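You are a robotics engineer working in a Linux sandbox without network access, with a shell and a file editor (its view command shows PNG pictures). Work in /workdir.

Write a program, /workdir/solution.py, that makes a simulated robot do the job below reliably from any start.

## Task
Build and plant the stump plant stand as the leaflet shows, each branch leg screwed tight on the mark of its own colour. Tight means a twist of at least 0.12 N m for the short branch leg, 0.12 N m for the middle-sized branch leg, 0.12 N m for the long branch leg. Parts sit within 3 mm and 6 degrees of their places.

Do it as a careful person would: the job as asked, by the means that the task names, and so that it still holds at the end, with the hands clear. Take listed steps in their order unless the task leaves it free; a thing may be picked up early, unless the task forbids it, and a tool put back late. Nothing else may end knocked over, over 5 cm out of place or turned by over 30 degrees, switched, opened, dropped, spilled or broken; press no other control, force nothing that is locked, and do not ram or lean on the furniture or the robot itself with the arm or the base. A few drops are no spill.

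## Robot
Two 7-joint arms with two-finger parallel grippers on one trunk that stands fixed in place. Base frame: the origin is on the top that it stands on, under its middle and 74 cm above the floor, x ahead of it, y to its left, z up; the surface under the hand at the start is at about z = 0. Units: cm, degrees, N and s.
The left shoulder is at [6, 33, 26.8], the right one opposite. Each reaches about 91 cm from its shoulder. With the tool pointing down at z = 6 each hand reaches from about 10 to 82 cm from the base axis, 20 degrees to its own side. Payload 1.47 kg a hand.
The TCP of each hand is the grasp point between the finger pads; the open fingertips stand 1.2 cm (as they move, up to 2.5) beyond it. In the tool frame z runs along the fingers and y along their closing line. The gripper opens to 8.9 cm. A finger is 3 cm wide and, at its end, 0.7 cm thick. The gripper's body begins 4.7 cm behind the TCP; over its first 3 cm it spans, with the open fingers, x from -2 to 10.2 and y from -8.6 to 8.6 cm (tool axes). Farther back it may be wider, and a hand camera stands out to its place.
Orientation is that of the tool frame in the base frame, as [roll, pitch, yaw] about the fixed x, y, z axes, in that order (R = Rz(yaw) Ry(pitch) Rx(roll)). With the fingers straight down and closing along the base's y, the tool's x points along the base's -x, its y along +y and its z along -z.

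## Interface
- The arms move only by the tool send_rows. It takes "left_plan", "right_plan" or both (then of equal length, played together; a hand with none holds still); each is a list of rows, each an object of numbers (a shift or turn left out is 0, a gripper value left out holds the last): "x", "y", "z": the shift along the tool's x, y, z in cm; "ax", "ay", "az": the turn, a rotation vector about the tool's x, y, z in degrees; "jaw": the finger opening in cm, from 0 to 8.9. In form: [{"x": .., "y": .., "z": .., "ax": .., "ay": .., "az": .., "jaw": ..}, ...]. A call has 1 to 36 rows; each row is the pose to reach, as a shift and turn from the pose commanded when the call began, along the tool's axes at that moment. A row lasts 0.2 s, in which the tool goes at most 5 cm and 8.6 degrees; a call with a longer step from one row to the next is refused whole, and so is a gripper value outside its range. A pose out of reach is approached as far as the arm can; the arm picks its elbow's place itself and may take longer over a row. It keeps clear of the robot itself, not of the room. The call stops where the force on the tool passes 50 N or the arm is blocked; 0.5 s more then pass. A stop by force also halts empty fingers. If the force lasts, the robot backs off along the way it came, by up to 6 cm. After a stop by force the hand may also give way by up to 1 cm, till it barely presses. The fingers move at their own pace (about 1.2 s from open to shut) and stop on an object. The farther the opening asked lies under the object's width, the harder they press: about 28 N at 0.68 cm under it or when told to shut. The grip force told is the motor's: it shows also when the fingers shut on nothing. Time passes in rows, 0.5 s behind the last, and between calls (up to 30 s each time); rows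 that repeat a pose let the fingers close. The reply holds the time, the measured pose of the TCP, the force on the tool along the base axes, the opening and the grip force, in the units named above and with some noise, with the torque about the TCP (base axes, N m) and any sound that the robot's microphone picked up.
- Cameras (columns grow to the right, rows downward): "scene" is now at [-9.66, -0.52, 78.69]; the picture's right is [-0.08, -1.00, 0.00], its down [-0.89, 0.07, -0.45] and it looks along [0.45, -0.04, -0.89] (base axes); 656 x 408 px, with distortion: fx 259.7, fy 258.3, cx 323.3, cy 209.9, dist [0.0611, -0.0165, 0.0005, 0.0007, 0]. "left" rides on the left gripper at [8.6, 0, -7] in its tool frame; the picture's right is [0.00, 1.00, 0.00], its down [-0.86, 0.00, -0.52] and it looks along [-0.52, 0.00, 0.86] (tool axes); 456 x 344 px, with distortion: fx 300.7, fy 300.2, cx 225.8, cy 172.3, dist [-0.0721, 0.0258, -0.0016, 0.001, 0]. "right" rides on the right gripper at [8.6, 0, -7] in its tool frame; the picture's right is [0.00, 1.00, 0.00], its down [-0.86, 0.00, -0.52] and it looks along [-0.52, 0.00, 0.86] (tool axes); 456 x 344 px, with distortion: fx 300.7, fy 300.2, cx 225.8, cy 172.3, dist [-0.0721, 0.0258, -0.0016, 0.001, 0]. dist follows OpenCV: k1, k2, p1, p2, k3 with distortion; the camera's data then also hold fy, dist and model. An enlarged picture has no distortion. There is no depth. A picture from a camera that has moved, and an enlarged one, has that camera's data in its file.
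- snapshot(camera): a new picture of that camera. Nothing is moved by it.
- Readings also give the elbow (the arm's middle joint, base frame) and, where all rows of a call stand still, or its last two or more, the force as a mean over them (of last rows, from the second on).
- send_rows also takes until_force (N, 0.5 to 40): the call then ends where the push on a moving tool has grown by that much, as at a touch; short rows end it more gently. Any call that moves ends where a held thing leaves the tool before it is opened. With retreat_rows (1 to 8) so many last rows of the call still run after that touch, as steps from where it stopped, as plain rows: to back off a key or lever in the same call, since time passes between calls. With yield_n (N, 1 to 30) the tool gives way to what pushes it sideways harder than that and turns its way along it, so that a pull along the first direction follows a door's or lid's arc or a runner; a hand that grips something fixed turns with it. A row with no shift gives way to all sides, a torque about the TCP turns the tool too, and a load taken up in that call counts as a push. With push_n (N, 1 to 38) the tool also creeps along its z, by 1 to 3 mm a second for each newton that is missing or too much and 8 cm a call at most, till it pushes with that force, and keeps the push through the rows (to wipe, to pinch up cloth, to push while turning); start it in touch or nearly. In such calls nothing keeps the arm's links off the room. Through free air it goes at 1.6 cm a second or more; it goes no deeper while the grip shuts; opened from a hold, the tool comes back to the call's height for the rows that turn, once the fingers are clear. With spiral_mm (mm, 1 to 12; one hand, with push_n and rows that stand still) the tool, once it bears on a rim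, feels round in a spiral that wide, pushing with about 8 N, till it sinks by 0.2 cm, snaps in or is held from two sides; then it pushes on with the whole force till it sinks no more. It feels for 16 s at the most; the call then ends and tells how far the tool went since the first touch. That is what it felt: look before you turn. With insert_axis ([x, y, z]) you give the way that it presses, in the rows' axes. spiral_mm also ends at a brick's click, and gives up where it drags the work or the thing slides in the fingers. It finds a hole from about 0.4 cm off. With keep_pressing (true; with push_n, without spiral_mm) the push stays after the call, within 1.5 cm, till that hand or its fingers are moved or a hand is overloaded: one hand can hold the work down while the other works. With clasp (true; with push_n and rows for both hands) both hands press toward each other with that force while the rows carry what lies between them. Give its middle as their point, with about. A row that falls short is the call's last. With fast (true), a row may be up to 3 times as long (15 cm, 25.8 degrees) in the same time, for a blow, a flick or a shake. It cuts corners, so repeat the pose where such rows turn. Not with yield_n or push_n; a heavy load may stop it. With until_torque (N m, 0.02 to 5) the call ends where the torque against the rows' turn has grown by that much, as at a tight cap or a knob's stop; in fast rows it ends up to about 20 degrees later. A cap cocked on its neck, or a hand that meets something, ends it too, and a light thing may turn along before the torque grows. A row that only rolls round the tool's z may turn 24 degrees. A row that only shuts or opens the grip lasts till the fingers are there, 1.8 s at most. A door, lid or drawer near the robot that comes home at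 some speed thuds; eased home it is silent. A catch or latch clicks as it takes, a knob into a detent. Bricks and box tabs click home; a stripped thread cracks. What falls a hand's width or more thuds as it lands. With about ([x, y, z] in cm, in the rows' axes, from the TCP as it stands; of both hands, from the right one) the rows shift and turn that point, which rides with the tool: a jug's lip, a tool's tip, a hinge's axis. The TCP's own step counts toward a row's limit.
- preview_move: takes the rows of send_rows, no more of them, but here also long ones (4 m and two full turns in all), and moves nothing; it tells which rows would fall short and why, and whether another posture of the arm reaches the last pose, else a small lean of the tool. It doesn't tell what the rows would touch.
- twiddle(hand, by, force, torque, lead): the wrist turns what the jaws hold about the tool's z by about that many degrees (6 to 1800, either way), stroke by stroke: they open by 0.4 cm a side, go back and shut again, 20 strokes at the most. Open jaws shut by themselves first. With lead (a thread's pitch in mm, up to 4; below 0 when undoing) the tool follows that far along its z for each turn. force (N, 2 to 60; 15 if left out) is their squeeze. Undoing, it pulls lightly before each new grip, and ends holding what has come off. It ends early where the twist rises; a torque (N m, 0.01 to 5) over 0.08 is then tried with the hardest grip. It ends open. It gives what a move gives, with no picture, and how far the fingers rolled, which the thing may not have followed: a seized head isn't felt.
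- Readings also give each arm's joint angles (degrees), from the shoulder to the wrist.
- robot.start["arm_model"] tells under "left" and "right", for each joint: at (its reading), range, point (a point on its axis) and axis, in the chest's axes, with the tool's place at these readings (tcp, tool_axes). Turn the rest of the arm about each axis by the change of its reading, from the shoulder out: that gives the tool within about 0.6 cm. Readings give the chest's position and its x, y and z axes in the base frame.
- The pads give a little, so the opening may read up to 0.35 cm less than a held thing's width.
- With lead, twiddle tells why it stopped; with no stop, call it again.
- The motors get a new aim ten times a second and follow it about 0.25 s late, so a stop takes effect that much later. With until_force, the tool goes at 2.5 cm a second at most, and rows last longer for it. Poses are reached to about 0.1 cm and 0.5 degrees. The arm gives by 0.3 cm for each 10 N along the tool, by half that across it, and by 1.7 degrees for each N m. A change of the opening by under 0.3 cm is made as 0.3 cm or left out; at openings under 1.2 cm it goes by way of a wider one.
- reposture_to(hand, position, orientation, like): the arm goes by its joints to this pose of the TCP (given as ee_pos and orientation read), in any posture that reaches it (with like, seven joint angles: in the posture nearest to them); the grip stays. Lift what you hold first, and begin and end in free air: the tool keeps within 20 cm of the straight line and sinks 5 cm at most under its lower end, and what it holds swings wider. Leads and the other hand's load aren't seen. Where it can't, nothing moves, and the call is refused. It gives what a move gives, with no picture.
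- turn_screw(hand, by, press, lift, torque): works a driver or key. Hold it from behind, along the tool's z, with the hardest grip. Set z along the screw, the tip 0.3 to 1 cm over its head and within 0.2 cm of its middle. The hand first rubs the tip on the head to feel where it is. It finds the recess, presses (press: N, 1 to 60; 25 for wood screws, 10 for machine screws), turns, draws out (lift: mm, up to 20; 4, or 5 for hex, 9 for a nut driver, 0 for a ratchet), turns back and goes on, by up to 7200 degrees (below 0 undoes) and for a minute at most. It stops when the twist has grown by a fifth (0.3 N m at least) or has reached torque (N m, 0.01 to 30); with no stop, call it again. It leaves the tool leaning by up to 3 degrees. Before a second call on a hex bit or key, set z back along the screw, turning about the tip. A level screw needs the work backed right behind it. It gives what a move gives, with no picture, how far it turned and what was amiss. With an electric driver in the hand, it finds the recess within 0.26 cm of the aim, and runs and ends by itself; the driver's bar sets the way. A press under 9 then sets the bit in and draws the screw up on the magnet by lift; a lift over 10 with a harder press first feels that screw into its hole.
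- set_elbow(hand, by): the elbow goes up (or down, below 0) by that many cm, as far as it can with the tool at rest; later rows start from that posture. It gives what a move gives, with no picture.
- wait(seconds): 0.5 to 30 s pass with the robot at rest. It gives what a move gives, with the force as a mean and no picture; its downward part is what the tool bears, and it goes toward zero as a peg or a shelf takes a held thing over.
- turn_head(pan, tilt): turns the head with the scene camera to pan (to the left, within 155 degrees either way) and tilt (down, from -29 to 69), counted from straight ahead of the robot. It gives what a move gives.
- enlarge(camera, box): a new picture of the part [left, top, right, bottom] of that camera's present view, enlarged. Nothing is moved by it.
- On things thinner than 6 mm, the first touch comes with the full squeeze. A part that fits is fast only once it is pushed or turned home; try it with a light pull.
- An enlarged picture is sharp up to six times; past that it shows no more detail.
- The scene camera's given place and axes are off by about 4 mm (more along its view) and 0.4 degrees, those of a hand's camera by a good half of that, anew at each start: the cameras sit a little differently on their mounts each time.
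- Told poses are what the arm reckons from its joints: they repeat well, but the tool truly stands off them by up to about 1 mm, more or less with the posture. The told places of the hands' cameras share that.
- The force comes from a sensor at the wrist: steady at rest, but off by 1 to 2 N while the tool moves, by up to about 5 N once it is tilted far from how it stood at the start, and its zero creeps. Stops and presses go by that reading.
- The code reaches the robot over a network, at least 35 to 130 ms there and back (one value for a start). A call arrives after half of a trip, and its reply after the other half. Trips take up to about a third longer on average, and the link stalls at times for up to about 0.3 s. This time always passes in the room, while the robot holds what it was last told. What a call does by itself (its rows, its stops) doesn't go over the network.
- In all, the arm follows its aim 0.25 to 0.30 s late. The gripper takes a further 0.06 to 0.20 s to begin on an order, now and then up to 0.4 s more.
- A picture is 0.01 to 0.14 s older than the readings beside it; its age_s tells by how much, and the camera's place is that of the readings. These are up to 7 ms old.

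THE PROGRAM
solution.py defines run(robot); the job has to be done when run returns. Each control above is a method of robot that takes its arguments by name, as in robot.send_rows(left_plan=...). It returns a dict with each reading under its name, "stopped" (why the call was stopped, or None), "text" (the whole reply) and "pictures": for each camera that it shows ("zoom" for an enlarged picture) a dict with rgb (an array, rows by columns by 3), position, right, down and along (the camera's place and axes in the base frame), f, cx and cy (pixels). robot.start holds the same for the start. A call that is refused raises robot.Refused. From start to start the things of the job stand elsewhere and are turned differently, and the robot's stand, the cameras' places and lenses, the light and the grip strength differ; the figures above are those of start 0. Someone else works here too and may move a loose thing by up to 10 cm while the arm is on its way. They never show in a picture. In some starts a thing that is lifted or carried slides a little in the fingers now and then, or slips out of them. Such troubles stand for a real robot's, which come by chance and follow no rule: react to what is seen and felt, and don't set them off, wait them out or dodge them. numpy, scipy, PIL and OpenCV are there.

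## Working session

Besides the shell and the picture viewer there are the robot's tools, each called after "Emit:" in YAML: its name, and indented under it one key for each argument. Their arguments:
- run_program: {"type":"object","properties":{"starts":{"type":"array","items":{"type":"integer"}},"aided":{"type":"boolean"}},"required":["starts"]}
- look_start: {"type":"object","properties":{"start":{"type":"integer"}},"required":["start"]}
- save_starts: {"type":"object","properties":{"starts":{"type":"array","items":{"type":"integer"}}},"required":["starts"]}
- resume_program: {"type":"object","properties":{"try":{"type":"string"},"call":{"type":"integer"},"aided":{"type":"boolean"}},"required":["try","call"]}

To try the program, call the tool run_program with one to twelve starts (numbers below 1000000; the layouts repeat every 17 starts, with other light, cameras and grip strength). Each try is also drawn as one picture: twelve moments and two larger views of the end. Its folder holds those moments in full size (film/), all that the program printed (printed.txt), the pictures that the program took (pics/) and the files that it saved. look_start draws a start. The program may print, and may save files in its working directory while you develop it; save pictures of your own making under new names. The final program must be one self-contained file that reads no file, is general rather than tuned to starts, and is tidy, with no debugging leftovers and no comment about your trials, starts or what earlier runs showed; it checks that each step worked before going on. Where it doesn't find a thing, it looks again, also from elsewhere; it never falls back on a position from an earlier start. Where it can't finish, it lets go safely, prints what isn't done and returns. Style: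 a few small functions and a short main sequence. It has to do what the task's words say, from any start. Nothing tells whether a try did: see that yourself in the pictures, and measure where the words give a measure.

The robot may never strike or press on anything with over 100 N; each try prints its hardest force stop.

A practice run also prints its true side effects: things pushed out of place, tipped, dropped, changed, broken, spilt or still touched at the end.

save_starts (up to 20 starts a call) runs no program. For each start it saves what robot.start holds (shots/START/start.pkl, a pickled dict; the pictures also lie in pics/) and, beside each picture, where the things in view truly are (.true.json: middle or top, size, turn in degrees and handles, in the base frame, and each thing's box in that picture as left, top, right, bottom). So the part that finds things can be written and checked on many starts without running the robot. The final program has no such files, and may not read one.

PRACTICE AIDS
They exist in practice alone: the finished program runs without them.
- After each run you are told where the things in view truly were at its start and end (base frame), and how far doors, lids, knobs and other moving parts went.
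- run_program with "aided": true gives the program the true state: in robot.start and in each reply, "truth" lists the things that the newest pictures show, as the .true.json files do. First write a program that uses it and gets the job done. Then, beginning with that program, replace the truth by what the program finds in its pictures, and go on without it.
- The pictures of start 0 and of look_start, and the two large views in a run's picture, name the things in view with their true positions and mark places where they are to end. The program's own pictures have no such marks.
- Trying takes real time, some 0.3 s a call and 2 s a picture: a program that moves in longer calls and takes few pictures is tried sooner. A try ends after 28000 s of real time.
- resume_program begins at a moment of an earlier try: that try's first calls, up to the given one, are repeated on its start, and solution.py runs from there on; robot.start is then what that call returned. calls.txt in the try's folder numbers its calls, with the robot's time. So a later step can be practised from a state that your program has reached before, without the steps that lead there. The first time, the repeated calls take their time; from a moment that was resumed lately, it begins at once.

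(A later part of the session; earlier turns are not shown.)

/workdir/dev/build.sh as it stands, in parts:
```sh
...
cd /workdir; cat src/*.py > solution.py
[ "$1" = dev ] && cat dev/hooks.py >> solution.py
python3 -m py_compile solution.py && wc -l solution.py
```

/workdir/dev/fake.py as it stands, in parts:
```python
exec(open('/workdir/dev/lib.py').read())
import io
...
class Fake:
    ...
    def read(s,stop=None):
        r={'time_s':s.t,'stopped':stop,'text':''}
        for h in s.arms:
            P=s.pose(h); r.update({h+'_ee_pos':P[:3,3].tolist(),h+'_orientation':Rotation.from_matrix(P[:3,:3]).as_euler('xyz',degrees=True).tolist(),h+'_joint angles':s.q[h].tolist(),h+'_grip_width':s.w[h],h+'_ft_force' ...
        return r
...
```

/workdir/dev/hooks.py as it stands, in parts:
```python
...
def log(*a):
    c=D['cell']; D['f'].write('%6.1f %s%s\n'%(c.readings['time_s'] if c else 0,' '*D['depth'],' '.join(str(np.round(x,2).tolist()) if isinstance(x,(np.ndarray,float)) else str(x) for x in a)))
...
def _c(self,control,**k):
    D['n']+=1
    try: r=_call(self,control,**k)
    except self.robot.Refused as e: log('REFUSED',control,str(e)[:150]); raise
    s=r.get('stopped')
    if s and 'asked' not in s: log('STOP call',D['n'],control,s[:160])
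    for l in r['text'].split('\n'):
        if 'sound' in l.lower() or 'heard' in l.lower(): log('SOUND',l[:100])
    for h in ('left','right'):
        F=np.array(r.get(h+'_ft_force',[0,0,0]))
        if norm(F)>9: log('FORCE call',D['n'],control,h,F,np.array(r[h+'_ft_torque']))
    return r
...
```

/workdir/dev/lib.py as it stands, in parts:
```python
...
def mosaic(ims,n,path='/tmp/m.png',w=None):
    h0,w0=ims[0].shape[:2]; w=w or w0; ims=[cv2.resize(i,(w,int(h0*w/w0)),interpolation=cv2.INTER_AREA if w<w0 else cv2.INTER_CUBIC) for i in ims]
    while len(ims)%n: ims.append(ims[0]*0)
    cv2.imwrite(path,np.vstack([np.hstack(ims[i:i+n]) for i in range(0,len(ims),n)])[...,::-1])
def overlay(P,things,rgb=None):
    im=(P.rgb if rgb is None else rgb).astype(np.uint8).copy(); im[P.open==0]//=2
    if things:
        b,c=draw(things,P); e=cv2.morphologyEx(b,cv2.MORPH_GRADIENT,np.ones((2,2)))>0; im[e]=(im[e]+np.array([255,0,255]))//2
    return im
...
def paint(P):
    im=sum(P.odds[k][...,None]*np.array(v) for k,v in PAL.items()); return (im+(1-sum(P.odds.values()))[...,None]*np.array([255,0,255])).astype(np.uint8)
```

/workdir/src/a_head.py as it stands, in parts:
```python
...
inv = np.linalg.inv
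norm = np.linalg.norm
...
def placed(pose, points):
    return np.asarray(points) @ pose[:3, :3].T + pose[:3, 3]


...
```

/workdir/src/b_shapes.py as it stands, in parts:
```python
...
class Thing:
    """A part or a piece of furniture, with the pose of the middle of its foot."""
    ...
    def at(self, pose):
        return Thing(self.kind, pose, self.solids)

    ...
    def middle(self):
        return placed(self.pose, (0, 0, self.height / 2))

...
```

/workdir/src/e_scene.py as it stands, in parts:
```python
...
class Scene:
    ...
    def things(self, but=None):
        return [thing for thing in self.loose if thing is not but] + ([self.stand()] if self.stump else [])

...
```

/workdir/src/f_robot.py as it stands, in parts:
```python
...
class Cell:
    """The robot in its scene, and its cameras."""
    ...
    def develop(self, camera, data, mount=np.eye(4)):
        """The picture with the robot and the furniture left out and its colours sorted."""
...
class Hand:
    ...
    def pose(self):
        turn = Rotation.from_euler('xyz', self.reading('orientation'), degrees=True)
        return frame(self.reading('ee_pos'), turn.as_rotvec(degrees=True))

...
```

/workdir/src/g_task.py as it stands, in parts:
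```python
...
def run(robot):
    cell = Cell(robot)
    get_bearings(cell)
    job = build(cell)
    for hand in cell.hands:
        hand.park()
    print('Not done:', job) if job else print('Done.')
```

```bash
cd /workdir && grep -v "look\|route\|twist_felt\|wrist_room" runs/019_start9/log.txt | cut -c1-190 | head -175
```

```text
   9.9 FORCE call 6 reposture_to right [6.5, 6.6, -4.6] [1.03, -1.11, -0.2]
  11.5 FORCE call 7 turn_head right [6.3, 6.7, -4.5] [1.03, -1.08, -0.21]
  14.2 FORCE call 9 turn_head right [6.4, 6.7, -4.6] [1.04, -1.11, -0.21]
  16.1 FORCE call 11 turn_head right [6.4, 6.7, -4.5] [1.03, -1.09, -0.21]
  16.1 survey -> slice 0.83 [20, -14] | slice 0.79 [39, 28] | strip 0.64 [37, 1] | slice 0.75 [10, -9] | orange pot 0.73 [56, -13] | blue pot 0.91 [79, -25] | yellow pot 0.93 [58, -26] | ros
  16.1 pick_up short leg right cost 6.32 tilt 35 [61.0, -5.0, 1.0, 149.0, 47.0, 51.0, 49.0]
  38.0  examine -> short leg 0.63 [11.78, 2.23, 1.15] err [0.18, 0.03, 0.05] lean 90/90 dyaw -0.3
  50.5 pick_up -> w 2.21 held [-1.22, -0.01, 3.41]
  50.5 set_down right
  56.5  load moved [-0.0, -0.02, 0.02] [0.0, 0.04, -0.0] w 2.21 err [-0.04, -0.03, 0.14] lean 0/1
  63.4  touch_down -> 0.14 off [0.02, -0.01] [-1.1, -2.6, -0.2]
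  65.8 set_down -> [6.73, 17.06, 2.05]
  65.8 pick_up short leg right cost 3.18 tilt 20 [82.0, 14.0, 1.0, 122.0, 29.0, 44.0, 77.0]
  75.6 pick_up short leg right cost 3.35 tilt 20 [88.0, 12.0, 1.0, 126.0, 30.0, 41.0, 81.0]
  79.7  examine -> short leg 0.67 [-0.25, 15.26, 2.05] err [0.25, 0.06, -0.05] lean 0/0
  90.3 pick_up -> w 2.24 held [1.12, 0.0, 3.3]
  90.3 set_down right
  94.8  load moved [-0.05, -0.02, 0.16] [0.0, -1.54, -0.0] w 2.24 err [0.17, -0.07, -0.06] lean 2/0
 103.5  touch_down -> -0.08 off [-0.03, -0.04] [-0.9, -0.1, -0.4]
 105.9 set_down -> [20.78, 25.58, 2.05]
 105.9 calibrate right
 108.8  locate_stand -> True [36.03, -20.62, -52.48] err [0.13, 0.18, 0.0] lean 0/0 dyaw 0.5
 111.4  locate_stand -> True [35.84, -20.6, -52.6] err [-0.06, 0.2, 0.0] lean 0/0 dyaw 0.4
 114.8  locate_stand -> True [35.66, -20.84, -52.52] err [-0.24, -0.04, 0.0] lean 0/0 dyaw 0.5
 119.9  locate_stand -> True [36.0, -20.89, -52.68] err [0.1, -0.09, 0.0] lean 0/0 dyaw 0.3
 119.9 calibrate -> [0.02, 0.11, -0.08, -0.07, 0.21, 0.01] err [-0.04, 0.01, 0.0] lean 0/0 dyaw 0.5
 119.9 pick_up short leg right cost 0.99 tilt -0 [76.0, 33.0, -0.0, 92.0, 0.0, 55.0, 76.0]
 124.4  examine -> short leg 0.71 [20.71, 25.72, 2.05] err [0.01, 0.02, -0.05] lean 0/0
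 135.0 pick_up -> w 2.21 held [0.01, -0.0, 3.59]
 135.0 mount right red 0
 138.9  load moved [0.01, -0.01, -0.05] [-0.0, 0.56, -0.0] w 2.21 err [0.08, -0.01, 0.04] lean 1/0
 138.9  locate_stand -> True [35.84, -20.77, -52.57] err [-0.06, 0.03, 0.0] lean 0/0 dyaw 0.4
 147.1  touch_down -> 0.78 off [-0.03, -0.02] [0.1, -0.3, 0.1]
 149.5  feel_for_seat -> True [-0.02, -0.1, 0.45] [3.1, -0.7, -0.9]
 153.5  locate_stand -> True [35.77, -20.8, -52.72] err [-0.03, -0.0, 0.0] lean 0/0 dyaw 0.3
 153.5  seat off [-0.01, 0.03, -0.0] err [0.01, -0.01, -0.05] lean 0/0
 153.5 ## The short leg sits over the red mark.
 153.5 tighten red
 154.9  locate_stand -> True [35.76, -20.76, -53.09] err [-0.04, 0.04, 0.0] lean 0/0 dyaw -0.1
 235.2 pick_up middle leg right cost 5.69 tilt 20 [78.0, -3.0, -5.0, 152.0, -20.0, 12.0, -149.0]
 244.6  examine -> middle leg 0.66 [17.83, 8.67, 1.15] err [0.03, -0.03, 0.05] lean 90/90 dyaw -0.5
 254.3 pick_up -> w 2.21 held [-2.74, 0.01, 3.15]
 254.3 set_down right
 261.1  load moved [0.01, 0.03, -0.07] [0.0, 0.17, -0.0] w 2.21 err [0.05, 0.01, 0.01] lean 0/0
 268.2  touch_down -> -0.01 off [-0.07, -0.01] [-0.6, -1.5, -1.1]
 270.6 set_down -> [17.96, 11.46, 3.35]
 270.6 pick_up middle leg right cost 1.17 tilt -0 [75.0, 7.0, -0.0, 128.0, 0.0, 45.0, -120.0]
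 273.9  examine -> middle leg 0.66 [17.91, 11.42, 3.35] err [0.01, 0.02, -0.05] lean 0/0
 285.1 pick_up -> w 2.21 held [0.0, -0.0, 5.13]
 285.1 mount right yellow 0
 288.1  load moved [0.01, 0.02, -0.07] [-0.0, -0.14, 0.0] w 2.21 err [0.05, 0.04, -0.01] lean 0/0
 288.1  locate_stand -> True [35.8, -20.81, -52.99] err [0.0, -0.01, 0.0] lean 0/0 dyaw 0.0
 294.8  touch_down -> 0.68 off [0.03, 0.02] [0.0, 0.5, 0.0]
 296.0  feel_for_seat -> True [-0.08, -0.04, 0.37] [2.4, 0.3, -1.9]
 300.1  locate_stand -> True [35.73, -20.84, -53.35] err [0.03, -0.04, 0.0] lean 0/0 dyaw -0.4
 300.1  seat off [-0.0, 0.05, -0.0] err [-0.02, -0.01, -0.05] lean 0/0
 300.1 ## The middle leg sits over the yellow mark.
 300.1 tighten yellow
 301.3  locate_stand -> True [35.79, -20.85, -53.54] err [0.09, -0.05, 0.0] lean 0/0 dyaw -0.5
 384.0 pick_up long leg right cost 0.8 tilt -0 [55.0, 6.0, -0.0, 123.0, 0.0, 52.0, -20.0]
 386.1  examine -> long leg 0.61 [33.17, 5.79, 5.85] err [-0.03, -0.01, -0.05] lean 0/0
 397.9 pick_up -> w 2.24 held [-0.06, -0.01, 7.54]
 397.9 mount right blue 0
 400.4  load moved [0.01, -0.01, 0.02] [-0.0, -0.34, -0.0] w 2.24 err [-0.02, 0.06, -0.0] lean 0/0
 400.4  locate_stand -> True [35.76, -20.8, -53.87] err [0.06, 0.0, 0.0] lean 0/0 dyaw 0.1
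 407.7  touch_down -> 0.37 off [0.02, -0.01] [0.4, 1.0, -0.4]
 411.3  locate_stand -> True [35.74, -20.77, -53.91] err [0.04, 0.03, 0.0] lean 0/0 dyaw 0.1
 411.3  seat off [0.03, 0.03, 0.0] err [-0.02, 0.07, -0.05] lean 0/0
 411.3 ## The long leg sits over the blue mark.
 411.3 tighten blue
 412.6  locate_stand -> True [35.71, -20.83, -53.41] err [0.01, -0.03, 0.0] lean 0/0 dyaw 0.6
 497.8 pick_up slice right cost 1.62 tilt -0 [54.0, -37.0, -0.0, 173.0, 0.0, 44.0, 8.0]
 500.5  examine -> slice 0.79 [20.02, -14.1, 1.0] err [0.02, 0.0, 0.0] lean 0/0 dyaw 1.3
 510.9 pick_up -> w 5.81 held [-0.02, -0.0, 2.54]
 510.9 mount right red 1
 513.2  load moved [-0.05, -0.03, 0.02] [-0.0, 0.87, 0.0] w 5.81 err [0.0, -0.05, -0.02] lean 1/0 dyaw 1.7
 513.2  locate_stand -> True [35.71, -20.72, -53.68] err [0.01, 0.08, 0.0] lean 0/0 dyaw 0.3
 520.4  touch_down -> 0.75 off [-0.01, -0.02] [0.1, 0.3, -0.9]
 522.8  feel_for_seat -> True [0.0, -0.04, 0.25] [4.9, -0.5, -1.4]
 526.8  locate_stand -> True [35.72, -20.72, -53.9] err [0.02, 0.08, 0.0] lean 0/0 dyaw 0.1
 526.8  seat off [0.03, 0.0, -0.15] err [-0.01, 0.01, 0.05] lean 0/0 dyaw 0.9
 526.8 ## The slice sits over the red mark.
 526.8 pick_up slice right cost 1.47 tilt -0 [61.0, 56.0, -0.0, 55.0, 0.0, 69.0, 82.0]
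 532.9  examine -> slice 0.7 [39.41, 27.88, 1.0] err [0.01, -0.02, 0.0] lean 0/0 dyaw 0.3
 544.3 pick_up -> w 5.81 held [-0.02, 0.0, 2.56]
 544.3 mount right yellow 1
 549.3  load moved [-0.05, -0.0, 0.02] [0.0, 0.44, -0.0] w 5.81 err [0.02, 0.01, -0.09] lean 0/0 dyaw -0.1
 549.3  locate_stand -> True [35.77, -20.78, -53.67] err [0.07, 0.02, 0.0] lean 0/0 dyaw 0.3
 558.0  touch_down -> -0.06 off [-0.01, 0.01] [0.0, 0.0, 0.1]
 561.6  locate_stand -> True [35.76, -20.79, -53.76] err [0.06, 0.01, 0.0] lean 0/0 dyaw 0.2
 561.6  seat off [-0.0, -0.02, 0.47] err [0.05, -0.01, 0.05] lean 0/0 dyaw -0.3
 561.6 ## The slice sits over the yellow mark.
 561.6 pick_up slice right cost 4.79 tilt -0 [80.0, -33.0, -0.0, 171.0, 0.0, 42.0, -5.0]
 566.2  examine -> slice 0.65 [10.25, -8.45, 1.0] err [-0.05, 0.05, 0.0] lean 0/0 dyaw 0.3
 566.2 pick_up slice right cost 5.21 tilt 20 [104.0, -21.0, -17.0, 159.0, 162.0, -22.0, 16.0]
 576.1  examine -> slice 0.64 [10.29, -8.52, 1.0] err [-0.01, -0.02, 0.0] lean 0/0 dyaw -0.4
 588.1  STOP call 381 send_rows stopped in row 3 (right hand): the held thing left the tool; the commanded pose is now the measured one
 588.1 ## Setback: the slice slipped out of the fingers.
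 595.0  FORCE call 385 reposture_to right [6.0, 6.9, -3.8] [0.97, -0.93, -0.28]
 596.8  FORCE call 386 reposture_to right [6.7, 6.9, -4.5] [1.05, -1.13, -0.23]
 596.8  locate_stand -> True [35.94, -20.9, -53.81] err [0.24, -0.1, 0.0] lean 0/0 dyaw 0.2
 596.8 survey -> strip 0.86 [37, 1] | orange pot 0.76 [56, -13] | blue pot 0.87 [79, -25] | yellow pot 0.92 [58, -26] | rosette 0.64 [53, -34] | barrel cactus 0.65 [54, -42] | column cactus 
 596.8 calibrate left
 605.7  FORCE call 394 reposture_to right [6.7, 6.7, -4.5] [1.03, -1.13, -0.21]
 608.8  FORCE call 395 reposture_to right [6.7, 6.8, -4.6] [1.03, -1.13, -0.21]
 608.8  locate_stand -> True [35.57, -20.68, -53.61] err [-0.13, 0.12, 0.0] lean 0/0 dyaw 0.4
 611.4  FORCE call 397 reposture_to right [6.5, 6.8, -4.6] [1.03, -1.11, -0.22]
 611.4  locate_stand -> True [35.68, -20.72, -53.95] err [-0.02, 0.08, 0.0] lean 0/0 dyaw 0.0
 618.7  FORCE call 399 reposture_to right [6.6, 6.7, -4.5] [1.02, -1.12, -0.21]
 618.7  locate_stand -> True [35.84, -20.78, -53.49] err [0.14, 0.02, 0.0] lean 0/0 dyaw 0.5
 621.2  FORCE call 401 reposture_to right [6.6, 6.7, -4.5] [1.02, -1.12, -0.21]
 621.2  locate_stand -> True [35.83, -20.68, -53.73] err [0.13, 0.12, 0.0] lean 0/0 dyaw 0.3
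 621.2 calibrate -> [-0.01, 0.0, -0.28, 0.13, 0.16, 0.03] err [0.04, 0.1, 0.0] lean 0/0 dyaw 0.2
 621.2 pick_up slice left cost 2.21 tilt -0 [85.0, 2.0, 0.0, 138.0, 0.0, 39.0, -13.0]
 623.8  FORCE call 403 reposture_to right [6.5, 6.8, -4.6] [1.03, -1.11, -0.22]
 625.6  FORCE call 404 reposture_to right [6.6, 6.8, -4.5] [1.03, -1.11, -0.22]
 625.6  examine -> slice 0.74 [9.37, -8.48, 1.0] err [-0.03, 0.02, -0.0] lean 0/0 dyaw -0.1
 627.4  FORCE call 406 send_rows right [6.6, 6.8, -4.5] [1.03, -1.12, -0.22]
 628.3  FORCE call 407 send_rows right [6.5, 6.8, -4.5] [1.02, -1.1, -0.22]
 631.9  FORCE call 408 send_rows right [6.6, 6.8, -4.6] [1.04, -1.12, -0.22]
 632.7  FORCE call 409 send_rows right [6.6, 6.8, -4.6] [1.04, -1.12, -0.22]
 633.5  FORCE call 410 send_rows right [6.5, 6.8, -4.6] [1.03, -1.11, -0.22]
 635.4  FORCE call 411 send_rows right [6.6, 6.8, -4.6] [1.03, -1.12, -0.22]
 636.6  FORCE call 412 send_rows right [6.5, 6.7, -4.6] [1.02, -1.1, -0.22]
 636.6 pick_up -> w 5.81 held [0.01, -0.0, 2.5]
 636.6 mount left blue 1
 639.1  FORCE call 413 reposture_to right [6.5, 6.7, -4.6] [1.02, -1.11, -0.21]
 639.1  load moved [-0.01, -0.04, 0.04] [0.0, -0.03, -0.0] w 5.81 err [-0.05, 0.0, 0.03] lean 0/0 dyaw -0.1
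 639.1  locate_stand -> True [35.71, -20.69, -53.61] err [0.01, 0.11, 0.0] lean 0/0 dyaw 0.4
 640.1   FORCE call 415 send_rows right [6.5, 6.8, -4.5] [1.03, -1.1, -0.21]
 642.7   FORCE call 416 send_rows right [6.5, 6.7, -4.5] [1.01, -1.1, -0.21]
 643.5   FORCE call 417 send_rows right [6.4, 6.7, -4.5] [1.01, -1.1, -0.21]
 644.3   FORCE call 418 send_rows right [6.5, 6.7, -4.5] [1.02, -1.1, -0.21]
 647.8   FORCE call 419 send_rows right [6.5, 6.7, -4.7] [1.02, -1.12, -0.21]
 647.8  touch_down -> -0.07 off [0.0, -0.04] [-0.7, -1.2, -0.5]
 649.0  FORCE call 420 send_rows right [6.4, 6.8, -4.6] [1.03, -1.1, -0.22]
 650.6  FORCE call 421 send_rows right [6.5, 6.8, -4.6] [1.03, -1.11, -0.21]
 651.8  FORCE call 422 send_rows right [6.5, 6.7, -4.6] [1.02, -1.11, -0.21]
 651.8  locate_stand -> True [35.74, -20.71, -53.86] err [0.04, 0.09, 0.0] lean 0/0 dyaw 0.1
 651.8  seat off [-0.03, 0.02, 0.73] err [0.04, 0.04, 0.05] lean 0/0 dyaw -0.1
 651.8 ## The slice sits over the blue mark.
 651.8 pick_up saucer left cost 0.72 tilt -0 [45.0, 31.0, 0.0, 96.0, 0.0, 53.0, 15.0]
 654.3  FORCE call 424 reposture_to right [6.4, 6.7, -4.6] [1.03, -1.1, -0.21]
 655.5  FORCE call 425 reposture_to right [6.4, 6.6, -4.6] [1.01, -1.1, -0.21]
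 655.5  examine -> saucer 0.83 [47.77, -8.98, 0.8] err [-0.03, 0.02, 0.0] lean 0/0
 657.3  FORCE call 427 send_rows right [6.5, 6.7, -4.6] [1.02, -1.11, -0.21]
 658.1  FORCE call 428 send_rows right [6.4, 6.7, -4.5] [1.01, -1.1, -0.21]
 661.5  FORCE call 429 send_rows right [6.4, 6.7, -4.6] [1.02, -1.1, -0.21]
 662.4  FORCE call 430 send_rows right [6.5, 6.6, -4.6] [1.01, -1.11, -0.21]
 663.1  FORCE call 431 send_rows right [6.5, 6.7, -4.6] [1.02, -1.1, -0.21]
 665.1  FORCE call 432 send_rows right [6.5, 6.8, -4.6] [1.03, -1.1, -0.22]
 666.3  FORCE call 433 send_rows right [6.4, 6.7, -4.6] [1.02, -1.1, -0.21]
 666.3 pick_up -> w 5.17 held [-0.04, 0.0, 2.73]
 666.3 mount left red 2
 668.0  FORCE call 434 reposture_to right [6.4, 6.7, -4.6] [1.02, -1.1, -0.21]
 669.3  FORCE call 435 reposture_to right [6.5, 6.7, -4.6] [1.02, -1.1, -0.21]
 669.3  load moved [-0.04, 0.03, 0.07] [0.0, -0.11, -0.0] w 5.17 err [0.02, 0.06, -0.04] lean 0/0
 669.3  locate_stand -> True [35.71, -20.73, -53.72] err [0.01, 0.07, 0.0] lean 0/0 dyaw 0.3
 671.1   FORCE call 437 send_rows right [6.4, 6.7, -4.6] [1.02, -1.1, -0.21]
 673.9   FORCE call 438 send_rows right [6.5, 6.7, -4.7] [1.02, -1.11, -0.21]
 675.5   FORCE call 439 send_rows right [6.4, 6.7, -4.6] [1.02, -1.1, -0.21]
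 677.7   FORCE call 440 send_rows right [6.4, 6.8, -4.6] [1.03, -1.1, -0.21]
 677.7  touch_down -> -0.09 off [-0.03, -0.01] [-0.3, -1.2, 0.1]
 678.9  FORCE call 441 send_rows right [6.4, 6.8, -4.6] [1.03, -1.1, -0.22]
 680.5  FORCE call 442 send_rows right [6.3, 6.8, -4.6] [1.03, -1.09, -0.22]
 681.7  FORCE call 443 send_rows right [6.4, 6.7, -4.6] [1.02, -1.1, -0.21]
 681.7  locate_stand -> True [35.71, -20.74, -53.78] err [0.01, 0.06, 0.0] lean 0/0 dyaw 0.2
 681.7  seat off [0.08, 0.01, 0.0] err [-0.07, 0.05, 0.05] lean 0/0
 681.7 ## The saucer sits over the red mark.
 681.7 pick_up saucer right cost 2.43 tilt -0 [-23.0, 37.0, 11.0, 87.0, -8.0, 56.0, 80.0]
 685.1  FORCE call 445 reposture_to right [6.3, 6.7, -4.6] [1.01, -1.08, -0.21]
 686.5  FORCE call 446 reposture_to right [6.4, 6.8, -4.5] [1.01, -1.09, -0.21]
 690.5 pick_up saucer right cost 1.02 tilt -0 [-6.0, -3.0, -0.0, 144.0, 0.0, 39.0, 144.0]
 693.8  examine -> saucer 0.84 [44.5, -37.09, 0.8] err [0.0, 0.01, 0.0] lean 0/0
 705.7 pick_up -> w 5.17 held [0.01, -0.0, 2.73]
```

View /workdir/runs/019_start9/film.png

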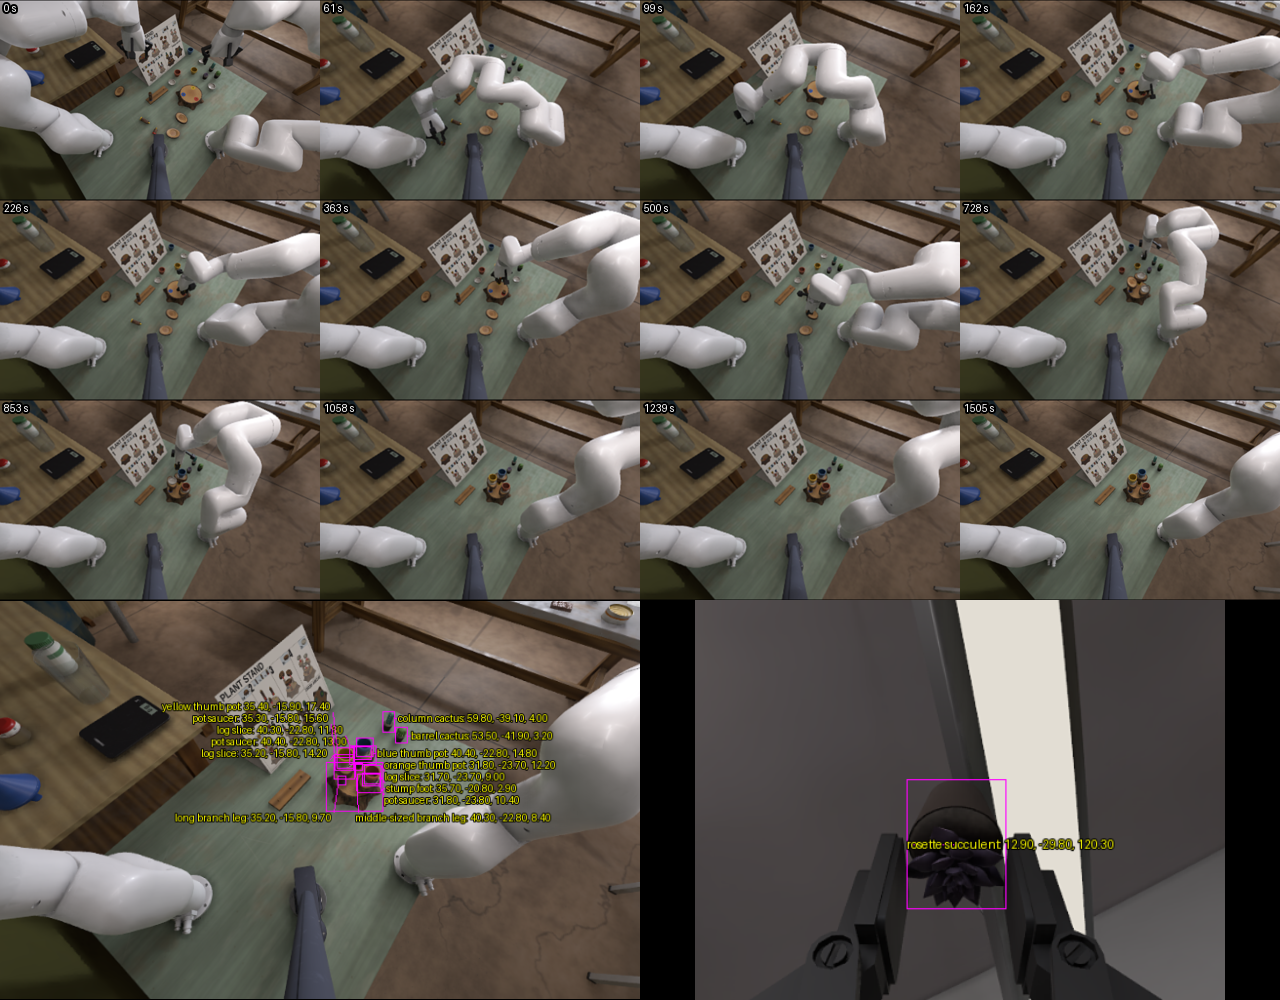

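```bash
cd /workdir && python3 - <<'E'
p='dev/hooks.py'; s=open(p).read()
s=s.replace("if norm(F)>9: log","if norm(F)>9 and r[h+'_ee_pos'][2]<70: log")
open(p,'w').write(s)
E
cat > dev/lg.sh <<'E'
#!/bin/bash
# usage: lg.sh RUNDIR from to [width]
awk -v a=${2:-0} -v b=${3:-99999} '$1+0>=a && $1+0<=b' /workdir/runs/$1/log.txt | grep -v "look \|route \|twist_felt\|wrist_room\|FORCE.*\[6\.\|FORCE.*\[-6\." | cut -c1-${4:-150}
E
chmod +x dev/lg.sh; dev/lg.sh 019_start9 706 910 | grep -v "mount\|locate_stand"; grep "twist_felt\|wrist_room" runs/019_start9/log.txt | head -24 | cut -c1-100; grep -n "rosette" runs/019_start9/log.txt | head -3; sed -n '1,3p' runs/019_start9/calls.txt | cut -c1-300
```

```text
 708.6  load moved [-0.03, 0.01, 0.11] [-0.0, -0.17, 0.0] w 5.17 err [0.06, 0.04, -0.1] lean 0/0
 716.0  touch_down -> -0.11 off [0.01, 0.05] [-0.3, 0.0, 0.9]
 719.6  seat off [-0.01, -0.01, 0.0] err [0.02, -0.01, 0.05] lean 0/0
 719.6 ## The saucer sits over the yellow mark.
 719.6 pick_up saucer right cost 0.92 tilt -0 [-1.0, 38.0, -0.0, 85.0, 0.0, 57.0, 104.0]
 722.2  examine -> saucer 0.83 [68.87, -33.54, 0.8] err [-0.03, 0.06, 0.0] lean 0/0
 733.6 pick_up -> w 5.07 held [0.07, 0.01, 2.78]
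 737.9  load moved [-0.03, -0.03, 0.06] [-0.0, 0.2, 0.0] w 5.07 err [-0.08, 0.02, -0.1] lean 0/1
 747.5  touch_down -> -0.11 off [-0.0, -0.02] [-0.2, -0.1, 0.4]
 751.5  seat off [-0.09, 0.01, 0.0] err [0.01, -0.01, 0.05] lean 0/0
 751.5 ## The saucer sits over the blue mark.
 751.5 pick_up orange pot right cost 0.79 tilt -0 [22.0, 19.0, -0.0, 112.0, 0.0, 49.0, 22.0]
 753.7  examine -> orange pot 0.84 [55.27, -13.16, 2.05] err [0.07, 0.04, -0.05] lean 0/0
 765.5 pick_up -> w 4.76 held [-0.05, -0.01, 4.67]
 769.6  load moved [-0.07, -0.02, 0.1] [-0.0, 1.31, 0.0] w 4.76 err [-0.05, 0.01, -0.1] lean 1/0
 778.5  touch_down -> -0.07 off [0.06, 0.07] [-0.4, 0.1, 1.1]
 782.8  seat off [-0.02, 0.11, -0.0] err [0.04, 0.04, 0.05] lean 0/0
 782.8 ## The orange pot sits over the red mark.
 782.8 pick_up blue pot right cost 3.26 tilt -20 [12.0, 59.0, -1.0, 49.0, -20.0, 67.0, 78.0]
 789.8  examine -> blue pot 0.83 [78.57, -24.82, 2.05] err [-0.03, -0.02, -0.05] lean 0/0
 799.6 pick_up -> w 4.73 held [-1.69, 0.0, 4.45]
 799.6 set_down right
 802.7  load moved [-0.04, -0.02, 0.1] [-0.0, 1.62, -0.0] w 4.73 err [-0.03, 0.0, -0.1] lean 2/0
 812.7  touch_down -> -0.05 off [-0.01, 0.0] [0.6, -0.2, 0.8]
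 815.2 set_down -> [69.11, -27.96, 2.05]
 815.2 pick_up blue pot right cost 0.68 tilt -0 [5.0, 38.0, -0.0, 82.0, 0.0, 60.0, 125.0]
 816.8  examine -> blue pot 0.79 [69.1, -27.97, 2.05] err [0.0, -0.07, -0.05] lean 0/0
 826.6 pick_up -> w 4.79 held [0.0, -0.01, 4.7]
 829.0  load moved [-0.05, -0.0, 0.08] [0.0, 1.53, 0.0] w 4.79 err [-0.03, 0.06, -0.11] lean 2/0
 836.7  touch_down -> -0.08 off [0.01, 0.04] [0.0, 0.1, 0.5]
 840.3  seat off [-0.08, -0.02, -0.0] err [0.02, -0.07, 0.05] lean 0/0
 840.3 ## The blue pot sits over the yellow mark.
 840.3 pick_up yellow pot right cost 0.78 tilt -0 [8.0, 17.0, -0.0, 114.0, 0.0, 49.0, 113.0]
 842.5  examine -> yellow pot 0.87 [57.52, -25.52, 2.05] err [0.02, -0.02, -0.05] lean 0/0
 853.8 pick_up -> w 4.76 held [0.01, -0.0, 4.68]
 855.6  load moved [-0.03, -0.02, 0.18] [0.0, 1.41, -0.0] w 4.76 err [0.05, 0.05, -0.04] lean 2/0
 863.7  touch_down -> -0.07 off [0.04, 0.03] [-0.2, 0.1, 1.0]
 867.3  seat off [-0.05, 0.12, 0.0] err [0.01, -0.03, 0.05] lean 0/0
 867.3 ## The yellow pot sits over the blue mark.
 867.3 pick_up rosette right cost 0.79 tilt -0 [-0.0, 6.0, -0.0, 126.0, 0.0, 48.0, 120.0]
 870.4  examine -> rosette 0.5 [52.54, -33.41, 2.9] err [0.04, 0.09, -0.0] lean 0/0
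 880.7 ## Setback: the fingers missed the rosette.
 887.7 survey -> strip 0.80 [37, 1] | rosette 0.62 [53, -34] | barrel cactus 0.64 [54, -42] | column cactus 0.60 [60, -39] | yellow pot 0.56 [-7, -28]
 887.7 pick_up rosette right cost 1.0 tilt -0 [-1.0, 7.0, -0.0, 125.0, 0.0, 48.0, 119.0]
 897.6  examine -> rosette 0.54 [52.54, -33.41, 2.9] err [0.04, 0.09, -0.0] lean 0/0
 908.0 ## Setback: the fingers missed the rosette.
 159.5  wrist_room -> (-245.0, 85.0)
 165.9  twist_felt -> 0.0 q7 -139.7 [0.1, 0.3, 0.0]
 172.5  wrist_room -> (-310.0, 20.0)
 179.6  twist_felt -> -0.01 q7 -131.8 [0.1, 0.2, 0.0]
 187.6  wrist_room -> (-320.0, 10.0)
 193.1  twist_felt -> 0.0 q7 -130.9 [0.1, 0.2, 0.0]
 199.1  wrist_room -> (-320.0, 10.0)
 204.5  twist_felt -> 0.0 q7 -131.5 [0.0, 0.3, 0.0]
 210.5  wrist_room -> (-320.0, 10.0)
 216.0  twist_felt -> 0.0 q7 -131.0 [0.1, 0.3, 0.1]
 220.9  twist_felt -> -0.09 q7 2.2 [2.2, 1.8, 0.1]
 222.9  twist_felt -> 0.12 q7 4.2 [3.4, 0.4, 0.0]
 224.8  twist_felt -> 0.17 q7 7.1 [4.1, -0.6, 0.2]
 226.8  twist_felt -> 0.15 q7 9.8 [4.1, -0.4, 0.0]
 228.8  twist_felt -> 0.18 q7 12.4 [3.6, 0.3, 0.2]
 230.8  twist_felt -> 0.17 q7 15.1 [3.7, -0.4, 0.1]
 232.9  twist_felt -> 0.26 q7 17.6 [0.1, 0.2, 0.2]
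 305.7  wrist_room -> (-50.0, 285.0)
 310.6  twist_felt -> 0.0 q7 -167.8 [0.2, 0.4, 0.1]
 317.2  wrist_room -> (-315.0, 15.0)
 322.7  twist_felt -> 0.0 q7 -157.5 [0.3, 0.4, 0.1]
 330.7  wrist_room -> (-325.0, 10.0)
 338.0  twist_felt -> 0.0 q7 -162.3 [0.3, 0.2, 0.1]
 344.2  wrist_room -> (-325.0, 10.0)
11:  16.1 survey -> slice 0.83 [20, -14] | slice 0.79 [39, 28] | strip 0.64 [37, 1] | slice 0.75 [10, -9] | orange pot 0.73 [56, -13] | blue pot 0.91 [79, -25] | yellow pot 0.93 [58, -26] | rosette 0.64 [53, -34] | barrel cactus 0.68 [54, -42] | column cactus 0.60 [60, -39] | long leg 0.67 [33, 6] | middle leg 0.74 [18, 9] L90 | short leg 0.69 [11, 2] L90 | saucer 0.77 [45, -37] | saucer 0.85 [48, -9] | saucer 0.75 [69, -34] missing []
217: 596.8 survey -> strip 0.86 [37, 1] | orange pot 0.76 [56, -13] | blue pot 0.87 [79, -25] | yellow pot 0.92 [58, -26] | rosette 0.64 [53, -34] | barrel cactus 0.65 [54, -42] | column cactus 0.60 [60, -39] | saucer 0.77 [45, -37] | saucer 0.85 [48, -9] | saucer 0.71 [69, -34] | yellow pot 0.56 [-7, -28] | saucer 0.59 [66, -48] | slice 0.67 [9, -9] missing []
395: 867.3 pick_up rosette right cost 0.79 tilt -0 [-0.0, 6.0, -0.0, 126.0, 0.0, 48.0, 120.0]
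1 1.2 s send_rows
2 2.4 s send_rows
3 4.0 s reposture_to
```

```bash
cd /workdir && dev/lg.sh 019_start0 0 103 400 | head -24; echo; dev/lg.sh 019_start5 535 687 250 | head -50
```

```text
  16.0 survey -> slice 0.76 [13, 9] | slice 0.75 [21, -2] | strip 0.51 [30, 5] | slice 0.64 [6, -10] | orange pot 0.68 [65, -31] | blue pot 0.82 [53, -28] | yellow pot 0.82 [61, -40] | rosette 0.55 [28, -40] | barrel cactus 0.64 [41, -45] | column cactus 0.54 [50, -46] | long leg 0.65 [25, 10] | middle leg 0.77 [21, 14] L90 | short leg 0.73 [24, 2] L90 | saucer 0.82 [42, -28] | saucer 0.77 [50, -3
  16.0 pick_up long leg right cost 1.62 tilt -0 [66.0, 4.0, 0.0, 124.0, 0.0, 52.0, 141.0]
  33.8  examine -> long leg 0.6 [26.01, 9.95, 5.85] err [0.31, 0.25, -0.05] lean 0/0
  45.8 pick_up -> w 2.25 held [0.08, -0.03, 7.46]
  45.8 set_down right
  49.3  load moved [-0.01, -0.09, 0.12] [0.0, -0.69, -0.0] w 2.25 err [0.12, 0.21, -0.15] lean 1/1
  58.1  touch_down -> -0.12 off [-0.03, 0.05] [0.2, 0.4, 0.0]
  60.4 set_down -> [27.53, 28.61, 4.65]
  60.4 pick_up short leg right cost 8.41 tilt 35 [46.0, 0.0, 1.0, 144.0, 53.0, 46.0, 55.0]
  65.9  examine -> short leg 0.64 [24.65, 2.96, 1.15] err [0.05, 0.36, 0.05] lean 90/90 dyaw -89.7
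  65.9 pick_up slice right cost 2.03 tilt -0 [80.0, 5.0, 0.0, 135.0, 0.0, 40.0, 39.0]
  70.0  examine -> slice 0.67 [13.45, 9.47, 1.0] err [-0.15, 0.17, 0.0] lean 0/0 dyaw 2.5
  80.4 pick_up -> w 5.79 held [-0.02, -0.0, 2.54]
  80.4 set_down right
  83.3  load moved [-0.04, -0.06, 0.16] [0.0, 0.66, -0.0] w 5.79 err [0.08, -0.11, -0.21] lean 1/0 dyaw 1.8
  91.7  touch_down -> -0.13 off [0.05, 0.08] [0.2, 0.2, -0.3]
  94.1 set_down -> [10.53, 11.71, 1.0]
  94.1 ## Setback: no hand can get at the short leg.
 102.8  locate_stand -> True [30.37, -17.71, 38.23] err [-0.53, -0.11, 0.0] lean 0/0 dyaw 0.2
 102.8 survey -> slice 0.75 [21, -2] | strip 0.88 [30, 6] | slice 0.64 [6, -10] | orange pot 0.69 [65, -31] | blue pot 0.76 [53, -28] | yellow pot 0.75 [61, -40] | rosette 0.48 [28, -40] | barrel cactus 0.61 [41, -45] | column cactus 0.56 [50, -46] | middle leg 0.75 [21, 14] L90 | short leg 0.73 [24, 2] L90 | saucer 0.77 [42, -28] | saucer 0.75 [50, -37] | saucer 0.85 [69, -16] | yellow pot 0.56 [
 102.8 ## Setback: no hand can get at the short leg.
 102.8  locate_stand -> True [30.37, -17.71, 38.25] err [-0.53, -0.11, 0.0] lean 0/0 dyaw 0.2
 102.8 survey -> slice 0.78 [21, -2] | strip 0.84 [30, 6] | slice 0.66 [6, -10] | orange pot 0.75 [65, -31] | blue pot 0.73 [53, -28] | yellow pot 0.83 [61, -40] | rosette 0.51 [28, -40] | barrel cactus 0.64 [41, -45] | column cactus 0.51 [50, -46] | middle leg 0.77 [21, 14] L90 | short leg 0.71 [24, 2] L90 | saucer 0.73 [42, -28] | saucer 0.71 [50, -37] | saucer 0.89 [69, -16] | yellow pot 0.56 [
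 102.8 ## Setback: no hand can get at the short leg.

 535.3  locate_stand -> True [27.37, -11.8, -94.12] err [0.07, 0.1, 0.0] lean 0/0 dyaw -0.1
 535.3  seat off [0.02, -0.0, -0.11] err [0.08, 0.04, 0.05] lean 0/0 dyaw 0.8
 535.3 ## The slice sits over the red mark.
 535.3 pick_up slice right cost 0.98 tilt -0 [61.0, 32.0, 0.0, 95.0, 0.0, 53.0, 101.0]
 538.7  examine -> slice 0.71 [34.72, 18.96, 1.0] err [0.12, -0.04, 0.0] lean 0/0 dyaw 1.3
 547.9 pick_up -> w 5.8 held [0.03, -0.0, 2.53]
 547.9 mount right yellow 1
 549.2  STOP call 378 reposture_to stopped (right hand): the held thing left the tool; the commanded pose is now the measured one
 549.2 ## Setback: the slice slipped out of the fingers.
 556.1  locate_stand -> True [27.37, -11.4, -93.99] err [0.07, 0.5, 0.0] lean 0/0 dyaw 0.0
 556.1 survey -> slice 0.74 [35, 6] | strip 0.50 [46, 18] | orange pot 0.80 [55, -41] | blue pot 0.83 [46, -43] | yellow pot 0.90 [44, -23] | rosette 0.63 [43, -15] | column cactus 0.59 [42, -5] | saucer 0.80 [28, -28] | saucer 0.84 [25, -39] | sauce
 556.1 calibrate left
 569.9  locate_stand -> True [27.18, -11.78, -94.19] err [-0.12, 0.12, 0.0] lean 0/0 dyaw -0.2
 574.6  locate_stand -> True [27.33, -11.98, -94.11] err [0.03, -0.08, 0.0] lean 0/0 dyaw -0.1
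 580.1  locate_stand -> True [27.5, -11.78, -93.69] err [0.2, 0.12, 0.0] lean 0/0 dyaw 0.3
 582.4  locate_stand -> True [27.43, -11.7, -93.88] err [0.13, 0.2, 0.0] lean 0/0 dyaw 0.1
 582.4 calibrate -> [-0.04, -0.09, -0.17, 0.08, 0.01, 0.03] err [0.07, 0.05, 0.0] lean 0/0 dyaw 0.0
 582.4 pick_up slice left cost 0.9 tilt -0 [44.0, -0.0, -0.0, 142.0, -0.0, 39.0, -124.0]
 585.9  examine -> slice 0.74 [34.91, 5.15, 1.0] err [0.11, 0.05, 0.0] lean 0/0 dyaw -0.4
 595.4 pick_up -> w 5.8 held [0.0, -0.0, 2.54]
 595.4 mount left yellow 1
 598.9  load moved [0.0, 0.02, 0.05] [0.0, 0.02, 0.0] w 5.8 err [0.13, 0.05, -0.04] lean 0/0 dyaw -0.2
 598.9  locate_stand -> True [27.35, -11.83, -93.72] err [0.05, 0.07, 0.0] lean 0/0 dyaw 0.3
 607.4  touch_down -> 0.8 off [0.02, -0.02] [-0.4, 0.2, -0.3]
 608.5  feel_for_seat -> True [-0.01, -0.01, 0.45] [1.1, 2.2, -0.3]
 612.0  locate_stand -> True [27.34, -11.86, -93.74] err [0.04, 0.04, 0.0] lean 0/0 dyaw 0.3
 612.0  seat off [-0.02, -0.01, 1.61] err [0.04, 0.04, 0.05] lean 0/0 dyaw -0.1
 612.0 ## The slice sits over the yellow mark.
 613.6 peer -> missing ['slice']
 622.7 peer -> missing ['slice']
 622.7 peer -> missing ['slice']
 625.5 peer -> missing ['slice']
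 632.1 peer -> missing ['slice']
 635.7 peer -> missing ['slice']
 638.5 peer -> missing ['slice']
 642.0 peer -> missing ['slice']
 642.0 peer -> missing ['slice']
 644.5 peer -> missing ['slice']
 651.0 peer -> missing ['slice']
 656.3 peer -> missing ['slice']
 667.0  REFUSED reposture_to it found no way there; nothing moved
 672.5 peer -> missing []
 672.5 ## Setback: no hand can get at the slice.
 686.3  locate_stand -> True [27.34, -11.39, -94.4] err [0.04, 0.51, 0.0] lean 0/0 dyaw -0.4
 686.3 survey -> strip 0.71 [47, 18] | orange pot 0.79 [55, -41] | blue pot 0.85 [46, -43] | yellow pot 0.88 [44, -23] | rosette 0.60 [43, -15] | saucer 0.78 [28, -28] | saucer 0.79 [25, -39] | saucer 0.85 [38, -30] | yellow pot 0.59 [-9, 31] L76 | c
 686.3 ## Setback: no hand can get at the slice.
 686.3  locate_stand -> True [27.35, -11.4, -94.31] err [0.05, 0.5, 0.0] lean 0/0 dyaw -0.3
 686.3 survey -> strip 0.70 [47, 18] | orange pot 0.70 [55, -41] | blue pot 0.85 [46, -43] | yellow pot 0.90 [44, -23] | rosette 0.65 [43, -15] | saucer 0.80 [28, -28] | saucer 0.79 [25, -39] | saucer 0.82 [38, -30] | yellow pot 0.59 [-9, 31] L76 | c
 686.3 ## Setback: no hand can get at the slice.
 686.3  locate_stand -> True [27.35, -11.4, -94.31] err [0.05, 0.5, 0.0] lean 0/0 dyaw -0.3
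```

```bash
cd /workdir && cat >> dev/lib.py <<'E'
def load_run(run):
    f=open(f'/workdir/runs/{run}/looks.pkl' if not run.startswith('/') else run+'/looks.pkl','rb'); st=pickle.load(f); L=[]
    try:
        while 1: L.append(pickle.load(f))
    except Exception: pass
    return st,L
class Stub:
    class Refused(Exception): pass
def restore(st,r):
    R=Stub(); R.start=st; c=Cell(R); c.readings.update(r['readings']); s=c.scene
    s.furniture=[Thing(k,p) for k,p in r['furniture']]; s.table,s.half=r['table']
    for k,p,t in r['loose']: s.loose.append(Thing(k,p)); s.loose[-1].trust=t
    if r['stump'] is not None: s.stump=Thing('stump',r['stump'])
    s.mounted={a:Thing(*b) for a,b in r['mounted'].items()}
    for h,x in zip(c.hands,r['held']):
        h.held=x and Thing(*x); h.parked=h.pose[2,3]>90
        if h.side==r['camera']: h.mount=r['mount']
    if r['ref'] is not None: c.table_colours[r['camera']]=r['ref']
    d=dict(r['data'],rgb=cv2.imdecode(r['data']['rgb'],1))
    return c,c.develop(r['camera'],d,r['mount']),d
E
cat > dev/view.py <<'E'
exec(open('/workdir/dev/lib.py').read())
# view.py RUN mode k... ; mode o=overlay r=raw p=paint
st,L=load_run(sys.argv[1]); ims=[]
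for k in sys.argv[3:]:
    r=L[int(k)]; c,P,d=restore(st,r); th=c.scene.things()+[h.held.at(h.pose@h.held.pose) for h in c.hands if h.held]
    th=[t for t in th if placed(inv(P.pose),t.middle())[2]>3]
    for m in sys.argv[2]:
        im={'r':lambda:d['rgb'].copy(),'o':lambda:overlay(P,th,d['rgb']),'p':lambda:paint(P)}[m](); im=cv2.resize(im,(456,344)) if len(sys.argv)>4 else im
        cv2.putText(im,'%s %s'%(k,r['by']),(3,12),0,.45,(255,255,0)); ims.append(im)
mosaic(ims,min(len(ims),3))
E
grep "look " runs/019_start0/log.txt | head -12 | tr '\n' ';'; echo; grep "look " runs/019_start5/log.txt | awk '$1>545 && $1<680' | tr '\n' ';'; python3 dev/view.py 019_start0 rop 4 6; cp /tmp/m.png /tmp/m0.png
```

```text
  11.6 look 0 scene call 8;  14.1 look 1 scene call 10;  16.0 look 2 scene call 12;  16.0  look 3 scene call 20;  33.8   look 4 right call 23;  49.3  look 5 right call 34;  65.9   look 6 right call 43;  70.0   look 7 right call 45;  83.3  look 8 right call 53; 102.8  look 9 scene call 74; 102.8  look 10 scene call 82; 102.8  look 11 scene call 90;
 556.1  look 34 scene call 391; 569.9  look 35 left call 394; 574.6  look 36 left call 396; 580.1  look 37 left call 398; 582.4  look 38 left call 400; 585.9   look 39 left call 402; 598.9  look 40 left call 411; 612.0  look 41 left call 422; 613.6  look 42 left call 424; 622.7  look 43 right call 429; 625.5  look 44 right call 431; 632.1  look 45 right call 433; 635.7  look 46 right call 435; 638.5  look 47 right call 437; 642.0  look 48 right call 439; 644.5  look 49 right call 441; 651.0  look 50 right call 444; 656.3  look 51 right call 447; 672.5  look 52 left call 455;
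```

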